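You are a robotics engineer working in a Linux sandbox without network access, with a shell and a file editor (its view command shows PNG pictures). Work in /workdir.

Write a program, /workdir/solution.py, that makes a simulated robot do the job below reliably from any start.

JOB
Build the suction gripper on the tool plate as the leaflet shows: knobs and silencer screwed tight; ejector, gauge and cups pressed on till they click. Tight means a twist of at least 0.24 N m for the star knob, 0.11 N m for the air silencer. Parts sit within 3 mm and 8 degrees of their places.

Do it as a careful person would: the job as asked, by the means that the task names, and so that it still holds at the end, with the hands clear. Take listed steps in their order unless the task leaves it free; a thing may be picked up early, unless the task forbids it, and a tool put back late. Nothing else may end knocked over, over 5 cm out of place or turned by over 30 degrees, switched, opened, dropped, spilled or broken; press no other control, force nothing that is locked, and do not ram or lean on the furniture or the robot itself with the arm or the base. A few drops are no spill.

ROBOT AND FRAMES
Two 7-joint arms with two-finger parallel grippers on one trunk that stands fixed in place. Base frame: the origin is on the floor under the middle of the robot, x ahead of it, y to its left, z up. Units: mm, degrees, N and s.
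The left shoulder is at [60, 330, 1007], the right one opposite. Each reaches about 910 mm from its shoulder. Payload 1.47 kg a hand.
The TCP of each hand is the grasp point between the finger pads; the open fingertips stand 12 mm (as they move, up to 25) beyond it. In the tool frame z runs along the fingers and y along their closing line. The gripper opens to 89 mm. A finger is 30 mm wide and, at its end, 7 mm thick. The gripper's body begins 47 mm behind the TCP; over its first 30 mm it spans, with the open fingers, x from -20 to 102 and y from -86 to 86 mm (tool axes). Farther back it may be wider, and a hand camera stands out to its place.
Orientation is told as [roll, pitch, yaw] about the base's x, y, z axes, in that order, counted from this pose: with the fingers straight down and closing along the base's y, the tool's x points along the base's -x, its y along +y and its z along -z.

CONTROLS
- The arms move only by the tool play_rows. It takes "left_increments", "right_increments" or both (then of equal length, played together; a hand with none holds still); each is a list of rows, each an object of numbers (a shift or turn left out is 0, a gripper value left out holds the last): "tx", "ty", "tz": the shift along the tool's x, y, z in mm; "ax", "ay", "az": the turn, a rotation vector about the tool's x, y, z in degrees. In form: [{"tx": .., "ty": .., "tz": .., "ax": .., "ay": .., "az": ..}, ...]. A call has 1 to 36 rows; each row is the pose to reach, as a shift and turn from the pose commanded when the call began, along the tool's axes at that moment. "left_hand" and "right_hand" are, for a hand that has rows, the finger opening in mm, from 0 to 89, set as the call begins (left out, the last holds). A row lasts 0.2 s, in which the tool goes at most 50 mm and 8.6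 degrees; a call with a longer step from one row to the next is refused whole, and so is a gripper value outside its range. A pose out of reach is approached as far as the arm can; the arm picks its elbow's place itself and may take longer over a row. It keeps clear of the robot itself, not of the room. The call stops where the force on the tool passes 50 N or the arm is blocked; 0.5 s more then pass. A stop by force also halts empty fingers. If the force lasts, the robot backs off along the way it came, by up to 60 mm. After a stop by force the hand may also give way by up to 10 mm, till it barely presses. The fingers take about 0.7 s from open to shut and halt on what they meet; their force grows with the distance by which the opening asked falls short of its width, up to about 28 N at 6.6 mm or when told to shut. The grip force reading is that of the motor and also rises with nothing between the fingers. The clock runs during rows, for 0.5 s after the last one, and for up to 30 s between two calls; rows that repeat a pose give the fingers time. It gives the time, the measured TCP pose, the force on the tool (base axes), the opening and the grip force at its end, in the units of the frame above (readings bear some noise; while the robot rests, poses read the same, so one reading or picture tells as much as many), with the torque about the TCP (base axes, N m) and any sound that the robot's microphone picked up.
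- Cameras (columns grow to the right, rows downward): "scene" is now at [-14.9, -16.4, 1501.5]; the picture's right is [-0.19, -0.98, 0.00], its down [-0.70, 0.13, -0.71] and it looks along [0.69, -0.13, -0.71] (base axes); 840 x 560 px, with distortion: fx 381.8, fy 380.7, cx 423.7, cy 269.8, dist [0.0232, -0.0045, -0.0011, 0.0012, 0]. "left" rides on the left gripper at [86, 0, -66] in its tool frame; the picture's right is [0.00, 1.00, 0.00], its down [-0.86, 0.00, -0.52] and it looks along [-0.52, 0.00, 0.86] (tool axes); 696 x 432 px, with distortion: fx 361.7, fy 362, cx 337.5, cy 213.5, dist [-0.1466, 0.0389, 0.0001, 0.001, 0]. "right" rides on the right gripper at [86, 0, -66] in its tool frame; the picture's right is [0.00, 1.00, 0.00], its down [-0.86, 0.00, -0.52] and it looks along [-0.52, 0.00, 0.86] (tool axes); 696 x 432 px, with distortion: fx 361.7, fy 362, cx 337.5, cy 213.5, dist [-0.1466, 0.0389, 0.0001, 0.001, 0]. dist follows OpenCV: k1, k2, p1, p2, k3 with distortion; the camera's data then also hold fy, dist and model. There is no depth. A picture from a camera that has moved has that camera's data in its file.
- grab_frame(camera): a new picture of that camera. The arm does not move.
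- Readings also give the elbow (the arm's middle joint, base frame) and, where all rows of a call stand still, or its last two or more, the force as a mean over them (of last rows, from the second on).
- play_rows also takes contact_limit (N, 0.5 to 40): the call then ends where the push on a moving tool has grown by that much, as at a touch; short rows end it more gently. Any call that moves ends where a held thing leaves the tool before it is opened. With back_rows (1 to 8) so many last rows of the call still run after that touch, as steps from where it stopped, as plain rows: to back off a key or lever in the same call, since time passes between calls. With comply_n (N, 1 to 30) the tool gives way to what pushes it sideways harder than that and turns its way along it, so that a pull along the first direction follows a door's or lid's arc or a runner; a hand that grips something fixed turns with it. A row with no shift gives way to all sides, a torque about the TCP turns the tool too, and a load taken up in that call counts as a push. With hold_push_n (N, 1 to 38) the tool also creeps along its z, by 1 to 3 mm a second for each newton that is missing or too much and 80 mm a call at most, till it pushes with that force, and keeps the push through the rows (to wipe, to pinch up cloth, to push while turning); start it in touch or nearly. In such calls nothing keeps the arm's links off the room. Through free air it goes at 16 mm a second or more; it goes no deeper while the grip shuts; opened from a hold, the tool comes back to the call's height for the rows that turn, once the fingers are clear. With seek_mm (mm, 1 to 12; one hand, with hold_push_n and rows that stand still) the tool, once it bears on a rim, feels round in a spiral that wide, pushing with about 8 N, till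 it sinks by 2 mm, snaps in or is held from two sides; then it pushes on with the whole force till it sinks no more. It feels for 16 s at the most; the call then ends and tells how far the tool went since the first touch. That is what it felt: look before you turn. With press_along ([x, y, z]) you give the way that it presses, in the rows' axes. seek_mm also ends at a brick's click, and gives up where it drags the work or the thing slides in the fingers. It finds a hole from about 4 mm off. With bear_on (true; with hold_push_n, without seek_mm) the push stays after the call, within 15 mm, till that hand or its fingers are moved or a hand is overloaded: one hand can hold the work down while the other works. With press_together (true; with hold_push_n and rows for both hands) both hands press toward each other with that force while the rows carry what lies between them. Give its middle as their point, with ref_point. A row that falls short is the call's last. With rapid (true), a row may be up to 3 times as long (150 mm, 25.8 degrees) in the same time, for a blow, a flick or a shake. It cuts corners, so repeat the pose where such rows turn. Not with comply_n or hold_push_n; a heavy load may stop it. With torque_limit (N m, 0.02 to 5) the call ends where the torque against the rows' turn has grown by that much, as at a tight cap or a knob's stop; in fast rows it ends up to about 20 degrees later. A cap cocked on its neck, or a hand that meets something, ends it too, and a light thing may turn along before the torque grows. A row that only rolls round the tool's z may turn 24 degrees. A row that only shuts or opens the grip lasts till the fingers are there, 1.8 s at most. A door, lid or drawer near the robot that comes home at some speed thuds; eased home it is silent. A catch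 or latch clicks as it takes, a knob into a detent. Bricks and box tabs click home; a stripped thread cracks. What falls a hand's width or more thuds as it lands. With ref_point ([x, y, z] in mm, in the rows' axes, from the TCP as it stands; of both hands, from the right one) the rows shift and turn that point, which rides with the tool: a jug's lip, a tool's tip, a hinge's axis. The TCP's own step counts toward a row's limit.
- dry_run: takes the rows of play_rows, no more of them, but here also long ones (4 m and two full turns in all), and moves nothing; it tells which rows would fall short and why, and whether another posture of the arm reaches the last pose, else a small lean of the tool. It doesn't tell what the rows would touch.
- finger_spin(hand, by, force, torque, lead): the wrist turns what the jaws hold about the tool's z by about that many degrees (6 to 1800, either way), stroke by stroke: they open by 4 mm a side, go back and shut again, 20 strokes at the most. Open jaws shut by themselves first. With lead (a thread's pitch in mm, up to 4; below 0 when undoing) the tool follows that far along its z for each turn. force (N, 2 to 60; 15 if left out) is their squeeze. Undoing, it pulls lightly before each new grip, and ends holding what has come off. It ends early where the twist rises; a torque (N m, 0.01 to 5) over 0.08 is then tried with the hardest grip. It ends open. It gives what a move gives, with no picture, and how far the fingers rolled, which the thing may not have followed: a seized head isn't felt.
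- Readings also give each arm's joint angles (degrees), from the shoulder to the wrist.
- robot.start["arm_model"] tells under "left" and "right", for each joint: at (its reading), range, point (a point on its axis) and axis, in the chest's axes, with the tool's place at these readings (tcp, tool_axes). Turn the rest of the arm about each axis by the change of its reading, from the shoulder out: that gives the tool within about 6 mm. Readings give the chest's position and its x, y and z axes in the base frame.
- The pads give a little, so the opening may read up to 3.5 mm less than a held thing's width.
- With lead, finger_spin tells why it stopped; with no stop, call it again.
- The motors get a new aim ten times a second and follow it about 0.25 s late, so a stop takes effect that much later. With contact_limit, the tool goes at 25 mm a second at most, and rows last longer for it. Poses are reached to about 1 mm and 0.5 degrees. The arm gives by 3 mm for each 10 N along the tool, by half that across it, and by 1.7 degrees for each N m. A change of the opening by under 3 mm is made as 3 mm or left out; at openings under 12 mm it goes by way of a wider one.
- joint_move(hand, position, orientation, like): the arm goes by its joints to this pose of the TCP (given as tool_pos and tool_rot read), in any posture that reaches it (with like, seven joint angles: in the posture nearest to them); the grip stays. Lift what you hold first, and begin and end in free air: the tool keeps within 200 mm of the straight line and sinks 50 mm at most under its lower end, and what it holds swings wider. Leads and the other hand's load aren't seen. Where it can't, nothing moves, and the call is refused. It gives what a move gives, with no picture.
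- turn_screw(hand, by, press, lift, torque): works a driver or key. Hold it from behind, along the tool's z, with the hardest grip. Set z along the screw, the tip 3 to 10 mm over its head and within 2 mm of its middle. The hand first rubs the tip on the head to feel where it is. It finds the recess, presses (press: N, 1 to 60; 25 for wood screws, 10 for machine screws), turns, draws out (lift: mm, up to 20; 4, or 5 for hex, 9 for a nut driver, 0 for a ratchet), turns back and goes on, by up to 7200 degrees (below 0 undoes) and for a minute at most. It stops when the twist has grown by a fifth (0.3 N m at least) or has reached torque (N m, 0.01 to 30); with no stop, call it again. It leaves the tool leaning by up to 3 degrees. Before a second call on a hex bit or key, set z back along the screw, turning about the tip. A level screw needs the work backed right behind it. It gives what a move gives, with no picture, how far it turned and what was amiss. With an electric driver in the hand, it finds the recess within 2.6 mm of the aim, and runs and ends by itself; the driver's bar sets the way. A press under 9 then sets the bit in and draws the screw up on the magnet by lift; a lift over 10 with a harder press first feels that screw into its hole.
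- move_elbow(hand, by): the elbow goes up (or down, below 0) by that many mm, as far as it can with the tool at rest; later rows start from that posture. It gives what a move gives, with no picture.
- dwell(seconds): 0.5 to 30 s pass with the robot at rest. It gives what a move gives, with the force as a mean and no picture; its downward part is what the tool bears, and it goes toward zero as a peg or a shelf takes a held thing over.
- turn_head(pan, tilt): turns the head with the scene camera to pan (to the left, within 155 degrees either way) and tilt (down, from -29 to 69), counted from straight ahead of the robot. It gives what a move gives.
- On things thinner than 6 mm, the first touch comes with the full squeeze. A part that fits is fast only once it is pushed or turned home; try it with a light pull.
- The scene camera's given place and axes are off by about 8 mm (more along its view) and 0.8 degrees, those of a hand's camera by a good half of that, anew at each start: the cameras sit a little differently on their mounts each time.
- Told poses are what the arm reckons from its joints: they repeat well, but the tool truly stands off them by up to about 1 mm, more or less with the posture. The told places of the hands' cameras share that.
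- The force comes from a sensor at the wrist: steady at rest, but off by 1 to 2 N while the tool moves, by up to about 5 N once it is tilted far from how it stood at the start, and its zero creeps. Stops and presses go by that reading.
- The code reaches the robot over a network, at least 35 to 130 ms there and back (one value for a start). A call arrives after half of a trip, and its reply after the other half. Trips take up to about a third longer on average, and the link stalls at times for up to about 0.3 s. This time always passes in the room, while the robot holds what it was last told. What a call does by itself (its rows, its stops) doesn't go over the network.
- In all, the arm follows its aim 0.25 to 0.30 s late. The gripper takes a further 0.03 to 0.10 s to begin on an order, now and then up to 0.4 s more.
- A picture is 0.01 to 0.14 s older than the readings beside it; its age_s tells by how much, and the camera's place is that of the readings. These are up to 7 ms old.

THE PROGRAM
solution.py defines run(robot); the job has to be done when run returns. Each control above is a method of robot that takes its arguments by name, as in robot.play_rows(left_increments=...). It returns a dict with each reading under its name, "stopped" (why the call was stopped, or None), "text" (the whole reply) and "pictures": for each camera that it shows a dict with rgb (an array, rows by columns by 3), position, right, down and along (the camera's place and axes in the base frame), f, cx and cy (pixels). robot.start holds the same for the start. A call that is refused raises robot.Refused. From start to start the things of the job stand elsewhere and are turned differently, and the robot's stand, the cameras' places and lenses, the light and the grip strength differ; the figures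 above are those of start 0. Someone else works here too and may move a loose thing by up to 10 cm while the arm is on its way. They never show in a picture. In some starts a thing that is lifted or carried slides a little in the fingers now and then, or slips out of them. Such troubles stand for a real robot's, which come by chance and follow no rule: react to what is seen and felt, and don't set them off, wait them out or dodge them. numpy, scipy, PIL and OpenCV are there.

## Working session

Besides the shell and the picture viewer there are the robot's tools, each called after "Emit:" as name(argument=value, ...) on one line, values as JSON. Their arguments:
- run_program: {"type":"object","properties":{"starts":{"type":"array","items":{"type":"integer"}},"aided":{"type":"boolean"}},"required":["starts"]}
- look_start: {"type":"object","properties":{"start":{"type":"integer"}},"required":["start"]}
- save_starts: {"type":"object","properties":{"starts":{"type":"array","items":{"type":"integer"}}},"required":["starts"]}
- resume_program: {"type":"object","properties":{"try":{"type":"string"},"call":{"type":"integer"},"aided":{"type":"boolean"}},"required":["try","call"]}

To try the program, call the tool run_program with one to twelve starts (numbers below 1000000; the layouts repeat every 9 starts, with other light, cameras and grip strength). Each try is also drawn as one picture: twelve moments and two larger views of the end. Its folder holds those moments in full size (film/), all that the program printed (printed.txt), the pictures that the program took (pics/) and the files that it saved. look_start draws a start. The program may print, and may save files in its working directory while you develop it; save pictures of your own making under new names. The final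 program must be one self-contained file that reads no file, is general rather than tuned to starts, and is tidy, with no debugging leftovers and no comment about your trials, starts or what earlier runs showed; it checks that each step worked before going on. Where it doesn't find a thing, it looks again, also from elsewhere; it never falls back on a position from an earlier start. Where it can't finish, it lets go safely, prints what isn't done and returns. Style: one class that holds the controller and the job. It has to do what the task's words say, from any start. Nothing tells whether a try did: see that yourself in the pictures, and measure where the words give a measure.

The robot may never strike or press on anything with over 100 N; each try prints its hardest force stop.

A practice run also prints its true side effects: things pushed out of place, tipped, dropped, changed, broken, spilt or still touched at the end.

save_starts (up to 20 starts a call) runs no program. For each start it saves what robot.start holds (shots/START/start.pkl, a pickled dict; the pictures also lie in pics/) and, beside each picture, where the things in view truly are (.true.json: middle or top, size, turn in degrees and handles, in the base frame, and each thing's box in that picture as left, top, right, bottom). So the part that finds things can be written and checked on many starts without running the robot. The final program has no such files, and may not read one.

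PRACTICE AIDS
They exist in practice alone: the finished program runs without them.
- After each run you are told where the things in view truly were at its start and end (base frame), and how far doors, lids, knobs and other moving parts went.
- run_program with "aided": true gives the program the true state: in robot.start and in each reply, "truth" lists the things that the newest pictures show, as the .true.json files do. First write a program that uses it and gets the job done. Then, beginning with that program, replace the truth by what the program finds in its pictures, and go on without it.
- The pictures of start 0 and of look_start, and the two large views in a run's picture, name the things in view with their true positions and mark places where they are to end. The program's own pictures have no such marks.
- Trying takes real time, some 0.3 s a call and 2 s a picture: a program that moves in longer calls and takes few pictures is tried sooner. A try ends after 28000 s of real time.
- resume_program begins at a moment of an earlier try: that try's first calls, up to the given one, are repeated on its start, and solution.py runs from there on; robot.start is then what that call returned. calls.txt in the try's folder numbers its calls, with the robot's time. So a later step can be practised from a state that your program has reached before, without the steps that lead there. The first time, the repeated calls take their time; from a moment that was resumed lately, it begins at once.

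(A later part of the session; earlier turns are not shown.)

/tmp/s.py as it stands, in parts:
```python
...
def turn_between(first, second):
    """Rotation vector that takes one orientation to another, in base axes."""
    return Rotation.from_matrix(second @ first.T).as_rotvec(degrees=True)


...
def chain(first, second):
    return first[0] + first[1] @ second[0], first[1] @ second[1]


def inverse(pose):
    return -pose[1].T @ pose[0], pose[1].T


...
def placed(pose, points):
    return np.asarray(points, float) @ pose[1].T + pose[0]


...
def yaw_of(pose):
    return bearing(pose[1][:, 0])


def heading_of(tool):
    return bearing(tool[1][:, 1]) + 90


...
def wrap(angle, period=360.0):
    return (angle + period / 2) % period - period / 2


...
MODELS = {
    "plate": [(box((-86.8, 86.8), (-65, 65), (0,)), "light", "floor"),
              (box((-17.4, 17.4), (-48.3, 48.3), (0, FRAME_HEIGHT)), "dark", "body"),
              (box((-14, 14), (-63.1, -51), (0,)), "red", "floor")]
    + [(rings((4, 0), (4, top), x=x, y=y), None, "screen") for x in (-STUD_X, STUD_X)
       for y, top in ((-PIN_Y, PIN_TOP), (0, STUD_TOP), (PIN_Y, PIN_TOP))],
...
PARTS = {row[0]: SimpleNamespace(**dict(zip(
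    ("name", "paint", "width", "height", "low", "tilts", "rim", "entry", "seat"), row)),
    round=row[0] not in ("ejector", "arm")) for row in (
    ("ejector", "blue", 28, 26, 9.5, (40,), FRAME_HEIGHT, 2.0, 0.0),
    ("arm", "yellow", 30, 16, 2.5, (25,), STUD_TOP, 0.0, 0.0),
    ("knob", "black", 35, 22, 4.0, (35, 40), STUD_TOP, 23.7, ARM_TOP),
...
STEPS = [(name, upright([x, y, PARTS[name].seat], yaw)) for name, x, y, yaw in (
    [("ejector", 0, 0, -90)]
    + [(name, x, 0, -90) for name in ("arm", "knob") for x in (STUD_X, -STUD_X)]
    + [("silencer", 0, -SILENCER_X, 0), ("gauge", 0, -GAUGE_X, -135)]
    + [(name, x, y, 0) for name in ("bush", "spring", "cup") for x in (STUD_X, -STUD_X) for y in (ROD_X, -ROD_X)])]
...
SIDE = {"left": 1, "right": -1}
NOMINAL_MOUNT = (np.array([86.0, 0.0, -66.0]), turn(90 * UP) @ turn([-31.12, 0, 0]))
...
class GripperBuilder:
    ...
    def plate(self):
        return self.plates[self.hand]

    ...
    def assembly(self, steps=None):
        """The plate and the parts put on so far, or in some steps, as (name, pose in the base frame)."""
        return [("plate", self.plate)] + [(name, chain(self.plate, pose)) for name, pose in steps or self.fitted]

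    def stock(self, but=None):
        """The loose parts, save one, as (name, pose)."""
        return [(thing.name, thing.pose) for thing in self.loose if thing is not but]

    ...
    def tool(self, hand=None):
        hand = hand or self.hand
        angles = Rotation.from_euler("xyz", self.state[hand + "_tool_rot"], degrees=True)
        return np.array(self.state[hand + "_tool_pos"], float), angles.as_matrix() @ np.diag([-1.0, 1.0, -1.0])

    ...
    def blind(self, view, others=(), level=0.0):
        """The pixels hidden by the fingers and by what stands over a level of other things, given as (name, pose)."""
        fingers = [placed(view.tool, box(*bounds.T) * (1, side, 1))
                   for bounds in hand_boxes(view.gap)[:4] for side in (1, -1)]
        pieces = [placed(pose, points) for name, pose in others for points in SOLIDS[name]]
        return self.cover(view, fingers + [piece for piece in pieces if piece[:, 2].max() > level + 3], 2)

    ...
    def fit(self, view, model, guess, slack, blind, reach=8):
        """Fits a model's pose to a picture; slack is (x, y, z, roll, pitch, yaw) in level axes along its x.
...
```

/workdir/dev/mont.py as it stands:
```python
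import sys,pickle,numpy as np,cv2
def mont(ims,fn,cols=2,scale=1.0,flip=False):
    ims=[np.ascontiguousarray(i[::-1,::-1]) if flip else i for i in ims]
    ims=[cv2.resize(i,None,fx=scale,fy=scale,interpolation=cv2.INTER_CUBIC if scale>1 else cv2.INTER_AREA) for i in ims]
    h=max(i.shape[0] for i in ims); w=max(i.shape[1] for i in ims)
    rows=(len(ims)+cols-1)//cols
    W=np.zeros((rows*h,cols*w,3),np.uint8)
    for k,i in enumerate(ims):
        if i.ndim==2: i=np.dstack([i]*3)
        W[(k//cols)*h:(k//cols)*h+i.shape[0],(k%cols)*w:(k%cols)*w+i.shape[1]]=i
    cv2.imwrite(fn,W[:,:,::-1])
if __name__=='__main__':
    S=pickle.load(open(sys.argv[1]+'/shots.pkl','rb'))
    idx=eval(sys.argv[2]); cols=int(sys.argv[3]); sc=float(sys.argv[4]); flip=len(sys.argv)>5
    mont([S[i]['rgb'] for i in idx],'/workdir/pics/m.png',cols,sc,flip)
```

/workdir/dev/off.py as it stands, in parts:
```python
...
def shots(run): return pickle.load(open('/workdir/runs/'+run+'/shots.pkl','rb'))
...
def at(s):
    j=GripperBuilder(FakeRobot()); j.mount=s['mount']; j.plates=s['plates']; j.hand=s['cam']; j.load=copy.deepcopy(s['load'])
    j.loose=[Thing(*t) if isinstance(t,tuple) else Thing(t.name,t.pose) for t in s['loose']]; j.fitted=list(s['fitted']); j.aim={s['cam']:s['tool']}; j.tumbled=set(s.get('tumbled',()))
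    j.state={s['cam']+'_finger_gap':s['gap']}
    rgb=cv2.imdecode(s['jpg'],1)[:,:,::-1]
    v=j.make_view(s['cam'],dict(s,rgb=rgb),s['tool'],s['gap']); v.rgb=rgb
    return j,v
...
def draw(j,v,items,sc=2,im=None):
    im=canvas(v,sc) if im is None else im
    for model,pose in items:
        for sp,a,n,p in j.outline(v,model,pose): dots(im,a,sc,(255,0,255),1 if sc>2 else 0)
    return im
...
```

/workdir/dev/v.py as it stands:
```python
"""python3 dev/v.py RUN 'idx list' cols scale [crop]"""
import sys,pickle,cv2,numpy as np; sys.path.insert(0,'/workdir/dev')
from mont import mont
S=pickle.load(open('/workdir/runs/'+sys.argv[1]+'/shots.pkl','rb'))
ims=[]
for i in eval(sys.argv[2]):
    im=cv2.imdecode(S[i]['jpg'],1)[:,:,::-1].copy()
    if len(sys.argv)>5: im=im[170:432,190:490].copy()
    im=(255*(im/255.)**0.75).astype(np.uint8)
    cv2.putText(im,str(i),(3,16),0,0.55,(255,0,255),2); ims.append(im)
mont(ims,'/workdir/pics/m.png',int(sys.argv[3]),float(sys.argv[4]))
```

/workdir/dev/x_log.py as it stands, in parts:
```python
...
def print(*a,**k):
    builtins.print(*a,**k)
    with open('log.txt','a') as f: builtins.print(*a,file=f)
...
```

```bash
cd /workdir; cat src/c_vision.py
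```

```text
    # ---------------------------------------------------------------- seeing

    def look(self):
        """Takes a picture with the working hand's camera."""
        shot = self.robot.grab_frame(camera=self.hand)["pictures"][self.hand]
        return self.make_view(self.hand, shot, self.tool(), self.gap())

    @staticmethod
    def make_view(hand, shot, tool, gap):
        image = shot["rgb"].astype(np.float32)
        pixels = image[::4, ::4].reshape(-1, 3)
        grey = pixels.mean(axis=1)
        plain = (grey > 0.6 * np.percentile(grey, 70)) & (np.ptp(pixels, axis=1) < 0.35 * grey)
        image /= np.median(pixels[plain] if plain.sum() > 100 else pixels, axis=0) + 1e-3
        small = cv2.resize(image, None, fx=0.125, fy=0.125, interpolation=cv2.INTER_AREA)
        grey, level = small.mean(axis=2), 1.0
        for low, high in ((0.6, 1.35), (0.75, 1.12)):
            plain = ((np.ptp(small, axis=2) < 0.08 * grey) & (grey > low * level) & (grey < high * level)) * 1.0
            level = (gaussian_filter(grey * plain, 6) + 0.01) / (gaussian_filter(plain, 6) + 0.01)
        image /= cv2.resize(level, image.shape[1::-1])[..., None]
        matrix = np.array([[shot["f"], 0, shot["cx"]], [0, shot.get("fy", shot["f"]), shot["cy"]], [0, 0, 1.0]])
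        return SimpleNamespace(hand=hand, image=image, matrix=matrix, tool=tool, gap=gap, scores={},
                               lens=np.array(shot.get("dist", [0] * 5), float))

    @staticmethod
    def score(view, paint):
        if paint not in view.scores:
            view.scores[paint] = PAINTS[paint][0](*np.moveaxis(view.image, 2, 0), view.image.mean(axis=2))
        return view.scores[paint]

    def camera(self, view):
        return chain(view.tool, self.mount[view.hand])

    @staticmethod
    def flatten(camera, points):
        """Where points appear to an ideal pinhole camera."""
        local = (points - camera[0]) @ camera[1]
        return local[:, :2] / np.maximum(local[:, 2:], 5.0)

    @staticmethod
    def pixels(view, flat):
        k1, k2, p1, p2, k3 = view.lens
        x, y = flat.T
        r2 = x * x + y * y
        gain = 1 + np.minimum(r2, 2.5) * (k1 + np.minimum(r2, 2.5) * (k2 + r2 * k3))
        bent = np.c_[x * gain + 2 * p1 * x * y + p2 * (r2 + 2 * x * x),
                     y * gain + p1 * (r2 + 2 * y * y) + 2 * p2 * x * y]
        return bent * np.diag(view.matrix)[:2] + view.matrix[:2, 2]

    def in_frame(self, view, point):
        flat = self.flatten(self.camera(view), point[None])
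        share = self.pixels(view, flat) / view.image.shape[1::-1]
        return np.linalg.norm(flat) < 1.3 and np.all(np.abs(share - 0.5) < 0.47)

    def on_level(self, view, pixels, height):
        """Where the rays through some pixels meet a level plane."""
        flat = cv2.undistortPointsIter(np.array(pixels, float).reshape(-1, 1, 2), view.matrix, view.lens,
                                       None, None, (cv2.TERM_CRITERIA_COUNT, 20, 0)).reshape(-1, 2)
        origin, axes = self.camera(view)
        rays = np.c_[flat, np.ones(len(flat))] @ axes.T
        return origin + rays * ((height - origin[2]) / np.minimum(rays[:, 2], -0.05))[:, None]

    def cover(self, view, pieces, margin):
        """A mask of the pixels that convex pieces (in the base frame) cover."""
        mask = np.zeros(view.image.shape[:2], np.uint8)
        for piece in pieces:
            hull = cv2.convexHull(self.flatten(self.camera(view), piece).astype(np.float32))[:, 0]
            steps = np.linspace(0, 1, 6, endpoint=False)[:, None]
            rim = (hull[:, None] + steps * (np.roll(hull, -1, axis=0) - hull)[:, None]).reshape(-1, 2)
            cv2.fillPoly(mask, [np.clip(self.pixels(view, rim), -5000, 5000).round().astype(np.int32)], 1)
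        return cv2.dilate(mask, np.ones((2 * margin + 1,) * 2, np.uint8)) > 0

    def blind(self, view, others=(), level=0.0):
        """The pixels hidden by the fingers and by what stands over a level of other things, given as (name, pose)."""
        fingers = [placed(view.tool, box(*bounds.T) * (1, side, 1))
                   for bounds in hand_boxes(view.gap)[:4] for side in (1, -1)]
        pieces = [placed(pose, points) for name, pose in others for points in SOLIDS[name]]
        return self.cover(view, fingers + [piece for piece in pieces if piece[:, 2].max() > level + 3], 2)

    def outline(self, view, model, pose):
        """Samples on a model's edges: model points, their pixels, outward normals and paints."""
        camera = self.camera(view)
        flats = [self.flatten(camera, placed(pose, points)) for points, _, _ in model]
        orders = [cv2.convexHull(flat.astype(np.float32), returnPoints=False)[:, 0] for flat in flats]
        hulls = [flat[order] for flat, order in zip(flats, orders)]
        sides = [np.roll(hull, -1, axis=0) - hull for hull in hulls]
        lengths = [np.linalg.norm(side, axis=1) + 1e-12 for side in sides]
        outward = [side[:, ::-1] * (1, -1) / length[:, None] for side, length in zip(sides, lengths)]
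        focal = view.matrix[0, 0]
        samples = []
        for index, (points, paint, role) in enumerate(model):
            sight = camera[0] - placed(pose, points[0])
            facing = sight @ pose[1][:, 2] / np.linalg.norm(sight) * {"mark": 1, "sole": -1}.get(role, 0)
            if paint is None or role in ("mark", "sole") and facing < 0.3:
                continue
            ends = np.cumsum(lengths[index])
            count = int(np.clip(ends[-1] * focal / 3, 12, 240))
            along = (np.arange(count) + 0.5) / count * ends[-1]
            edge = np.searchsorted(ends, along)
            share = (1 - (ends[edge] - along) / lengths[index][edge])[:, None]
            first, second = points[orders[index]][edge], points[np.roll(orders[index], -1)][edge]
            spots = first + share * (second - first)
            flat = self.flatten(camera, placed(pose, spots))
            shown = np.ones(count, bool)
            for other, (_, _, other_role) in enumerate(model):
                if other != index and (other_role == "screen" or other_role == "body" and not facing):
                    outside = ((flat[:, None] - hulls[other]) * outward[other]).sum(axis=2).max(axis=1)
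                    shown &= outside * focal > (2.0 if other_role == "screen" else 0.3)
            at = self.pixels(view, flat)
            normal = outward[index][edge]
            tangent = self.pixels(view, flat + 1e-3 * normal[:, ::-1] * (-1, 1)) - at
            normal = tangent[:, ::-1] * (1, -1) / np.linalg.norm(tangent, axis=1)[:, None]
            samples.append((spots[shown], at[shown], normal[shown], paint))
        return samples

    def edges(self, view, model, pose, blind, reach):
        """Finds the picture's edge within reach pixels of each visible sample of a model."""
        height, width = blind.shape

        def visible(at):
            column, row = at.round().astype(int).T
            inside = (column > 3) & (column < width - 4) & (row > 3) & (row < height - 4)
            return inside & ~blind[np.clip(row, 0, height - 1), np.clip(column, 0, width - 1)]

        steps = np.arange(-reach - 1, reach + 1.01, 0.5)
        found, total = [np.zeros((0, 7))], 0
        for spots, at, normal, paint in self.outline(view, model, pose):
            keep = visible(at) & (np.linalg.norm(spots[:, :2], axis=1) < 130)
            spots, at, normal = spots[keep], at[keep], normal[keep]
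            total += len(at)
            if not len(at):
                continue
            line = at[:, None] + steps[:, None] * normal[:, None]
            across = (normal[:, ::-1] * (-1, 1))[:, None]
            profile = np.mean([map_coordinates(self.score(view, paint), np.moveaxis(line + k * across, 2, 0)[::-1],
                                               order=1, mode="nearest") for k in (-1, 0, 1)], axis=0)
            fall = gaussian_filter1d(profile[:, :-2] - profile[:, 2:], 1.0, axis=1)
            peak = 1 + np.argmax(fall[:, 1:-1] * (1 - 0.3 * (steps[2:-2] / reach) ** 2), axis=1)
            before, top, after = (fall[np.arange(len(at)), peak + k] for k in (-1, 0, 1))
            offset = steps[peak + 1] + np.clip(0.25 * (before - after) / np.minimum(before - 2 * top + after, -1e-9),
                                               -0.5, 0.5)
            edge = at + offset[:, None] * normal
            good = (top > 0.03) & (np.abs(offset) < reach) & visible(edge)
            found.append(np.c_[spots, edge, normal][good])
        return np.vstack(found), total

    def misfit(self, view, camera, pose, found):
        at = self.pixels(view, self.flatten(camera, placed(pose, found[:, :3])))
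        return ((at - found[:, 3:5]) * found[:, 5:]).sum(axis=1)

    @staticmethod
    def solve(residual, start, slack, scale):
        """Robust Gauss-Newton fit; slack holds the prior deviation of each unknown (0: fixed)."""
        free = np.flatnonzero(slack)
        values = np.array(start, float)
        for _ in range(4):
            errors = residual(values)
            slopes = np.array([(residual(values + 0.01 * np.eye(len(values))[k]) - errors) / 0.01 for k in free]).T
            weights = 1 / (1 + (errors / scale) ** 2) ** 2
            prior = np.asarray(slack, float)[free] ** -2
            normal = slopes.T @ (weights[:, None] * slopes) + np.diag(prior)
            values[free] -= np.linalg.solve(normal, slopes.T @ (weights * errors) + prior * values[free])
        return values

    def fit(self, view, model, guess, slack, blind, reach=8):
        """Fits a model's pose to a picture; slack is (x, y, z, roll, pitch, yaw) in level axes along its x.

        The result holds the pose, the share of its visible outline that lies on an edge in the
        picture (support), a finer measure of the same (closeness) and the number of visible samples.
        """
        camera, axes = self.camera(view), turn(yaw_of(guess) * UP)

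        def moved(values):
            return guess[0] + axes @ values[:3], turn(axes @ values[3:]) @ guess[1]

        values = np.zeros(6)
        for span in [span for span in (24, 16, 12, 8, 5, 3) if span <= reach] + [2.5]:
            found, total = self.edges(view, model, moved(values), blind, span)
            if len(found) < 8:
                return SimpleNamespace(pose=guess, support=0.0, seen=total, found=found, closeness=0.0)
            values = self.solve(lambda v: self.misfit(view, camera, moved(v), found), values, slack, span / 2)
        errors = np.abs(self.misfit(view, camera, moved(values), found))
        return SimpleNamespace(pose=moved(values), support=np.sum(errors < 1.2) / total, seen=total, found=found,
                               closeness=np.exp(-errors ** 2).sum() / total)

    def painted(self, view, paint):
        return cv2.GaussianBlur(self.score(view, paint), (0, 0), 1.0) > PAINTS[paint][1]

    def patches(self, view, paint, blind):
        """Contours of the patches of one paint, each with a flag for being partly hidden."""
        blind = blind.copy()
        blind[:2], blind[-2:], blind[:, :2], blind[:, -2:] = True, True, True, True
        mask = (self.painted(view, paint) & ~blind).astype(np.uint8)
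        near = cv2.dilate(blind.astype(np.uint8), np.ones((3, 3), np.uint8))
        contours = cv2.findContours(mask, cv2.RETR_LIST, cv2.CHAIN_APPROX_NONE)[0]
        return [(contour[:, 0], bool(near[contour[:, 0, 1], contour[:, 0, 0]].any()))
                for contour in contours if cv2.contourArea(contour, oriented=True) < -40]

    @staticmethod
    def rectangle(points):
        """Middle, length, width and bearing of the smallest rectangle round level points."""
        middle, (first, second), angle = cv2.minAreaRect(points[:, :2].astype(np.float32))
        return np.array(middle), max(first, second), min(first, second), angle + (90 if second > first else 0)

    def paint_at(self, view, paint, points):
        at = self.pixels(view, self.flatten(self.camera(view), np.atleast_2d(points)))
        return map_coordinates(self.score(view, paint), at.T[::-1], order=1, mode="constant")

    def spot_plate(self, view):
        """The tool plate in a picture, by its black frame and red mark; None if it isn't there."""
        origin = self.camera(view)[0]
        blind, best = self.blind(view), None
        for contour, cut in self.patches(view, "dark", blind):
            middle, length, width, angle = self.rectangle(self.on_level(view, contour, origin[2] - 100))
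            if cut or not 2.2 < length / max(width, 1e-3) < 3.2 or not 15 < length < 130:
                continue
            top = origin + (np.r_[middle, origin[2] - 100] - origin) * 97.5 / length
            for yaw in (angle - 90, angle + 90):
                guess = upright(top - UP * FRAME_HEIGHT / 2, yaw)
                if self.paint_at(view, "red", placed(guess, [0, -57, 0]))[0] > 0.2:
                    fit = self.fit(view, MODELS["plate"], guess, (10, 10, 10, 0.5, 0.5, 5), blind)
                    if fit.support > (best.support if best else 0.55):
                        best = fit
        return best

    def fit_loose(self, view, name, guess, blind):
        """Fits a part that rests somewhere."""
        guesses = [guess]
        if name in self.tumbled and (180 in FALLS[name].rolls if plumb(guess) else round(tilt_of(guess)) == 90):
            guesses.append(chain(guess, (PARTS[name].height * UP, turn([180, 0, 0]))))
        if name == "knob" and plumb(guess):
            guesses = [chain(each, upright([0, 0, 0], yaw)) for each in guesses for yaw in (0, 13, 26, 39)]
        if name == "arm":    # its long edges fit however far it is slid along them
            guesses = [chain(guess, upright([along, 0, 0])) for along in sorted(range(-105, 106, 7), key=abs)]
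        slack = (8, 8, 0, 0, 0, 0 if plumb(guess) and PARTS[name].round and name != "knob" else 10)
        fits = [self.fit(view, (MODELS if standing(each) else FALLEN_MODELS)[name], each, slack, blind)
                for each in guesses]
        best = max(fits, key=self.evidence)
        if name == "gauge" and standing(best.pose):
            if self.paint_at(view, "yellow", placed(best.pose, rings((7.5, 26)))).mean() > 0.1:
                return fits[-1 if standing(guess) else 0]    # its brass stem points up
            best.pose = self.read_needle(view, best.pose)
        return best

    def match(self, view, model, paint, pose, mask, bounds):
        """Slides a model's silhouette over a box in a mask of its paint; returns the best score and pixel shift."""
        camera = self.camera(view)
        pieces = sorted([(placed(pose, points), shade) for points, shade, _ in model],
                        key=lambda piece: -np.linalg.norm(piece[0].mean(axis=0) - camera[0]))
        shapes = [self.pixels(view, self.flatten(camera, points)).round().astype(np.int32) for points, _ in pieces]
        painted = np.vstack([shape for shape, (_, shade) in zip(shapes, pieces) if shade == paint])
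        corner, size = painted.min(axis=0) - 4, np.ptp(painted, axis=0) + 9
        if size.max() > 900:
            return 0.0, np.zeros(2)
        labels = np.zeros(size[::-1], np.uint8)
        for shape, (_, shade) in zip(shapes, pieces):
            cv2.fillConvexPoly(labels, cv2.convexHull(shape - corner), {paint: 1, None: 2, "pit": 2}.get(shade, 0))
        inside = labels == 1
        ring = (cv2.dilate(inside.astype(np.uint8), np.ones((9, 9), np.uint8)) > 0) & (labels == 0)
        weights = inside / max(inside.sum(), 40) - 0.6 * ring / max(ring.sum(), 1)
        first, extent = np.array(bounds[:2]) - size // 2, np.array(bounds[2:]) + size
        window = cv2.warpAffine(mask, np.c_[np.eye(2), -first], extent.tolist(), borderValue=HIDDEN)
        _, score, _, best = cv2.minMaxLoc(cv2.matchTemplate(window, weights.astype(np.float32), cv2.TM_CCORR))
        return score, first + best - corner

    def guesses(self, view, contour, mask, name, level, fallen):
        """The poses in which a standing, or a fallen, part might make some of a patch: (score, name, pose)."""
        part = PARTS[name]
        paint, model = (FALLS[name].paint, FALLEN_MODELS[name]) if fallen else (part.paint, MODELS[name])
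        model = [(points, paint if shade == "vivid" else shade, role) for points, shade, role in model]
        painted = np.vstack([points for points, shade, _ in model if shade == paint])
        anchor = (painted.min(axis=0) + painted.max(axis=0)) / 2
        for roll in FALLS[name].rolls if fallen else (0,):
            lying = resting(name, turn([roll, 0, 0]), anchor, np.zeros(3), level)
            height = placed(lying, anchor)[2]
            middle, length, _, angle = self.rectangle(self.on_level(view, contour, height))
            if length < 0.3 * np.ptp(painted, axis=0).max() or not self.within_reach(np.r_[middle, level]):
                continue
            if level > self.bench and np.any(np.abs(placed(inverse(self.plate), np.r_[middle, 0])[:2]) > (100, 78)):
                continue
            at = self.pixels(view, self.flatten(self.camera(view), np.r_[middle, height][None]))
            yaws = (angle, angle + 180) if not part.round else range(0, 360, 20) if roll % 180 else (0,)
            for yaw in yaws[:1] if name == "arm" else yaws:
                pose = chain(upright(np.r_[middle, 0], yaw), lying)
                score, shift = self.match(view, model, paint, pose, mask, cv2.boundingRect(contour))
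                yield score, name, shifted(pose, self.on_level(view, at + shift, height)[0] - np.r_[middle, height])

    def identify(self, view, contour, paint, kinds, level, blind):
        """The part that best explains a patch of one paint, as (name, pose); None if none does."""
        mask = np.where(blind, HIDDEN, self.painted(view, paint)).astype(np.float32)
        guesses = sorted([guess for name, fallen in kinds
                          for guess in self.guesses(view, contour, mask, name, level, fallen)],
                         key=lambda guess: -guess[0])
        tried, fits = Counter(), []
        for score, name, guess in guesses:
            tried[name, round(tilt_of(guess))] += 1
            if score > max(0.5, guesses[0][0] - 0.25) and tried[name, round(tilt_of(guess))] <= 4:
                fits.append((name, self.fit_loose(view, name, guess, blind)))
        fits = [(name, fit) for name, fit in fits
                if fit.seen >= 20 and self.convincing(name, fit) and self.stands_out(view, name, fit.pose, blind)]
        name, fit = max(fits, key=lambda pair: self.evidence(pair[1]), default=(None, None))
        return fit and (name, fit.pose)

    def spot(self, view, names, level, known):
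        """The parts of some kinds that rest on a level and aren't known yet, as (name, pose)."""
        found, blind = [], self.blind(view, known, level) if names else None
        for paint in PAINTS:
            kinds = [(name, False) for name in names if PARTS[name].paint == paint]
            kinds += [(name, True) for name in names if FALLS[name].paint == paint and name in self.tumbled]
            for contour, _ in self.patches(view, paint, blind) if kinds else ():
                for _ in range(3):
                    hit = self.identify(view, contour, paint, kinds, level, blind)
                    if hit:
                        found.append(hit)
                        blind = blind | self.blind(view, [hit], level)
                    if not hit or blind[contour[:, 1], contour[:, 0]].mean() > 0.75:
                        break
        return found

    @staticmethod
    def evidence(fit):
        return (fit.closeness - 0.4) * fit.seen

    @staticmethod
    def convincing(name, fit):
        return fit.seen >= 15 and fit.support > (0.65 if standing(fit.pose) and name != "spring" else 0.55)

    def stands_out(self, view, name, pose, blind):
        """Whether it is mostly plain ground that shows round a part, and not the leaflet's warmer paper."""
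        pieces = [placed(pose, points) for points in SOLIDS[name]]
        ring = self.cover(view, pieces, 12) & ~self.cover(view, pieces, 3) & ~blind
        return (np.sum(self.painted(view, "odd") & ring) < 0.27 * ring.sum()
                and (bottom_of(name, pose) > self.bench + 10 or np.median(self.score(view, "red")[ring]) < 0.025))

    def read_needle(self, view, pose):
        """The gauge's pose, turned so that its x runs along the red needle."""
        def redness(yaw):
            return self.paint_at(view, "red", placed(upright(pose[0], yaw), box(range(5, 14), (0,), (26,)))).sum()

        return upright(pose[0], max(range(-180, 180, 2), key=redness))

    def calibrate(self, sightings, height=None):
        """Finds the camera's true mount and the plate's pose from several views; returns the misfit in pixels."""
        start = upright(np.mean([fit.pose[0] for _, fit in sightings], axis=0), yaw_of(sightings[0][1].pose))
        start = at_height(start, height or start[0][2])

        def unpack(values):
            return (chain(start, upright(values[:3], values[3])),
                    chain(NOMINAL_MOUNT, (values[4:7], turn(values[7:]))))

        def residual(values):
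            plate, mount = unpack(values)
            return np.concatenate([self.misfit(view, chain(view.tool, mount), plate, fit.found)
                                   for view, fit in sightings])

        values = np.zeros(10)
        for scale in (30, 5, 1):
            values = self.solve(residual, values, (30, 30, 0 if height else 30, 5, 3, 3, 4, 0.2, 0.2, 0.2), scale)
        self.plates[self.hand], self.mount[self.hand] = unpack(values)
        return float(np.median(np.abs(residual(values))))
```

```bash
cd /workdir; python3 dev/v.py 042_start106 "[0,1,2,3,4,47]" 2 0.95; grep -h "^ *[0-9]* *[0-9]* cal " runs/042_*/log.txt | awk '{print $4,$5,$6,$7,$8,$9,$10}' | paste - - - - | cut -c1-200
```

```text
left 5 0.23 (710.5 -19.9 784.5 y0	right 5 0.18 (709.8 -20.1 784.9 y-0	right 5 0.18 (709.7 -20.1 784.7 y-0	left 5 0.22 (710.5 -19.9 784.7 y0
left 5 0.20 (709.7 -18.8 785.0 y0	right 5 0.18 (709.7 -20.0 785.6 y0	right 5 0.17 (709.7 -20.0 785.3 y0	left 5 0.21 (709.7 -18.8 785.3 y0
left 5 0.22 (710.1 -20.4 784.6 y-0	right 5 0.24 (710.4 -20.3 784.9 y0	right 5 0.23 (710.4 -20.4 784.7 y0	left 5 0.22 (710.1 -20.4 784.7 y-0
left 5 0.15 (710.0 -20.2 784.8 y-0	right 5 0.26 (708.2 -19.3 785.0 y-0	right 5 0.26 (708.2 -19.3 784.8 y-0	left 5 0.15 (710.0 -20.2 784.8 y-0
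left 5 0.29 (710.6 -20.9 785.3 y-0	right 5 0.12 (710.1 -20.1 784.6 y0	right 5 0.13 (710.1 -20.1 784.7 y0	left 5 0.28 (710.5 -20.9 784.7 y-0
left 5 0.16 (710.5 -20.2 785.4 y0	right 5 0.17 (709.7 -20.9 784.6 y-0	right 5 0.19 (709.7 -20.9 785.0 y-0	left 5 0.18 (710.5 -20.2 785.0 y0
left 5 0.26 (712.2 -21.2 784.5 y-1	right 5 0.21 (710.6 -18.1 784.5 y0	right 5 0.21 (710.6 -18.1 784.5 y0	left 5 0.26 (712.2 -21.2 784.5 y-1
left 5 0.24 (709.6 -19.3 784.1 y0	right 5 0.40 (709.8 -19.5 782.7 y0	right 5 0.37 (710.0 -19.5 783.7 y0	left 5 0.26 (709.6 -19.3 783.7 y0
left 5 0.20 (710.1 -19.1 785.6 y0	right 5 0.15 (709.6 -20.0 785.4 y-0	right 5 0.16 (709.6 -20.0 785.5 y-0	left 5 0.20 (710.1 -19.1 785.5 y0
left 5 0.21 (709.2 -18.1 788.6 y0	right 5 0.14 (710.3 -19.3 784.6 y-0	right 5 0.21 (710.3 -19.0 785.9 y-0	left 5 0.26 (709.0 -18.2 785.9 y0
left 5 0.22 (710.2 -19.2 785.0 y0	right 5 0.15 (709.5 -20.5 785.0 y-0	right 5 0.15 (709.5 -20.5 785.0 y-0	left 5 0.22 (710.2 -19.2 785.0 y0
left 5 0.19 (710.3 -19.5 785.4 y0	right 5 0.16 (710.2 -20.0 784.7 y0	right 5 0.17 (710.2 -20.0 785.0 y0	left 5 0.20 (710.3 -19.5 785.0 y0
```

View /workdir/pics/m.png

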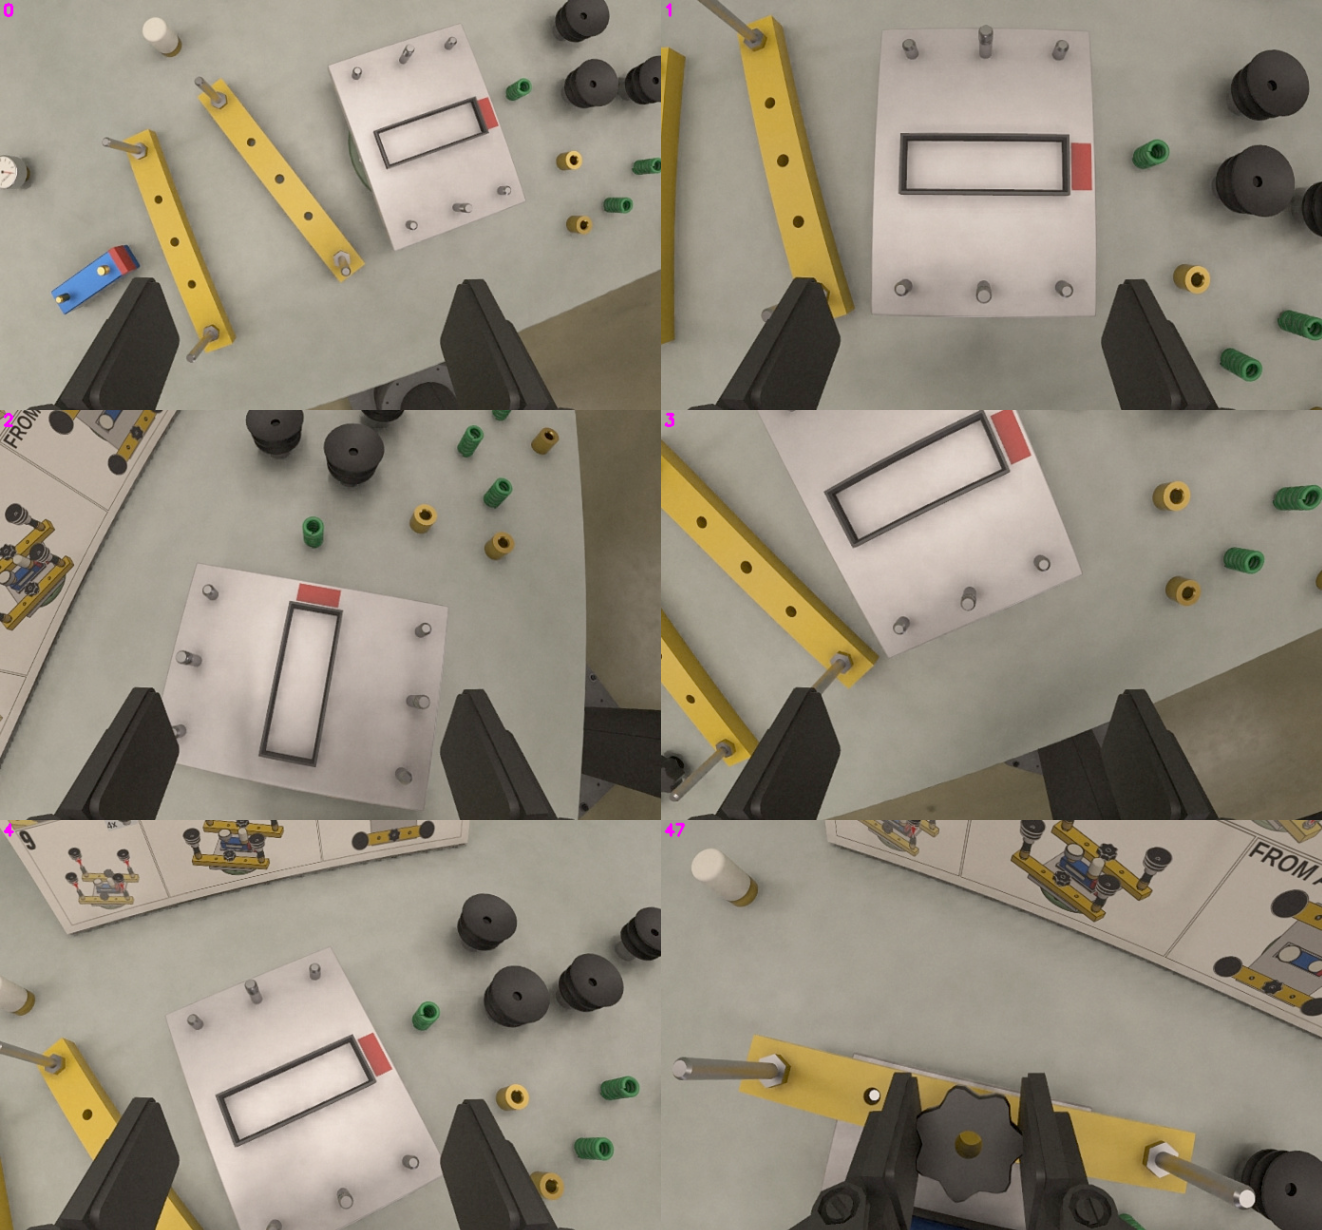

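```bash
cd /workdir/dev; cat > t72.py <<'E'
from off import *
S=shots('042_start106')
for h in SIDE:
    m=S[47]['mount'][h]; d=chain(inverse(NOMINAL_MOUNT),m); print(h,d[0],turn_between(np.eye(3),d[1]),S[47]['plates'][h][0],yaw_of(S[47]['plates'][h]))
print({k:S[47][k] for k in('f','fy','cx','cy','dist','position','age_s') if k in S[47]})
ims=[]
for i,k in ((47,3),(52,3),(20,0),(34,2)):
    j,v=at(S[i]); place=chain(j.plate,STEPS[k][1])
    model = [(placed(chain(inverse(place), pose), points), paint, role) for name, pose in j.assembly() if name == "plate" or not PARTS[name].round for points, paint, role in MODELS[name]]
    others=[(j.load.name, chain(v.tool, j.load.grip))]+j.stock()
    for reach in (3,5,8,12):
        f=j.fit(v,model,place,(1.5,1.5,1,0,0,.5) if reach==3 else (3,3,1,0,0,1),j.blind(v,others,j.plate[0][2]),reach)
        print(i,reach,f.pose[0]-place[0],f.pose[0],'%.2f'%wrap(yaw_of(f.pose)-yaw_of(place)),'sup %.2f cl %.2f'%(f.support,f.closeness),f.seen)
    print('  tool',v.tool[0],heading_of(v.tool),'load',chain(v.tool,j.load.grip)[0])
    ims.append(draw(j,v,[(model,place),(MODELS[j.load.name],chain(v.tool,j.load.grip))]))
mont(ims,'/workdir/pics/m.png',2,0.62)
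E
python3 t72.py
```

```text
left [ 4.87 -1.71  6.55] [0.12 0.25 0.04] [712.24 -21.21 784.5 ] -0.5036425513189081
right [ 5.36 -1.73  9.07] [-0.42  0.01  0.25] [710.6  -18.11 784.5 ] 0.16403614441154285
{'f': 361.7, 'fy': 362.0, 'cx': 337.5, 'cy': 213.5, 'dist': array([-0.15,  0.04,  0.  ,  0.  ,  0.  ]), 'position': array([799.5, -16.5, 971. ]), 'age_s': 0.025}
47 3 [ 0.99  0.98 -3.07] [783.23 -20.85 797.42] 0.52 sup 0.83 cl 0.76 238
47 5 [ 0.99  0.92 -3.05] [783.23 -20.91 797.44] 0.52 sup 0.85 cl 0.77 239
47 8 [ 1.01  4.9  -2.89] [783.25 -16.93 797.61] 0.53 sup 0.99 cl 0.90 245
47 12 [ 1.01  4.9  -2.89] [783.25 -16.93 797.61] 0.53 sup 0.99 cl 0.90 245
  tool [777.5 -22.1 863.8] 12.563876820147073 load [782.54 -22.26 832.09]
52 3 [ 1.17  1.   -3.18] [783.41 -20.83 797.31] 0.56 sup 0.84 cl 0.77 226
52 5 [ 1.16  0.89 -3.19] [783.4  -20.94 797.31] 0.56 sup 0.83 cl 0.77 233
52 8 [ 1.19  5.34 -2.96] [783.43 -16.49 797.54] 0.57 sup 1.00 cl 0.91 232
52 12 [ 1.19  5.36 -2.99] [783.43 -16.47 797.51] 0.57 sup 1.00 cl 0.91 232
  tool [777.9 -21.4 863.9] 12.371709767020903 load [782.9  -21.89 832.51]
20 3 [-0.77  1.66  1.43] [711.47 -19.55 785.93] 0.19 sup 0.93 cl 0.83 165
20 5 [-0.9   1.72  1.65] [711.35 -19.5  786.15] 0.22 sup 0.94 cl 0.86 165
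20 8 [-0.9   1.72  1.65] [711.35 -19.5  786.15] 0.22 sup 0.94 cl 0.86 165
20 12 [-0.9   1.72  1.65] [711.35 -19.5  786.15] 0.22 sup 0.94 cl 0.86 165
  tool [713.  -15.2 849.9] 269.52775387066777 load [711.96 -20.63 811.97]
34 3 [-2.34  0.21  0.95] [639.91 -20.39 785.44] 0.29 sup 0.89 cl 0.79 317
34 5 [-2.39  0.17  0.99] [639.85 -20.43 785.48] 0.34 sup 0.95 cl 0.84 316
34 8 [-2.39  0.17  0.99] [639.85 -20.43 785.48] 0.34 sup 0.95 cl 0.84 316
34 12 [-2.39  0.17  0.99] [639.85 -20.43 785.48] 0.34 sup 0.95 cl 0.84 316
  tool [643.7 -21.7 864.4] 269.9703733119244 load [642.21 -20.33 833.29]
```

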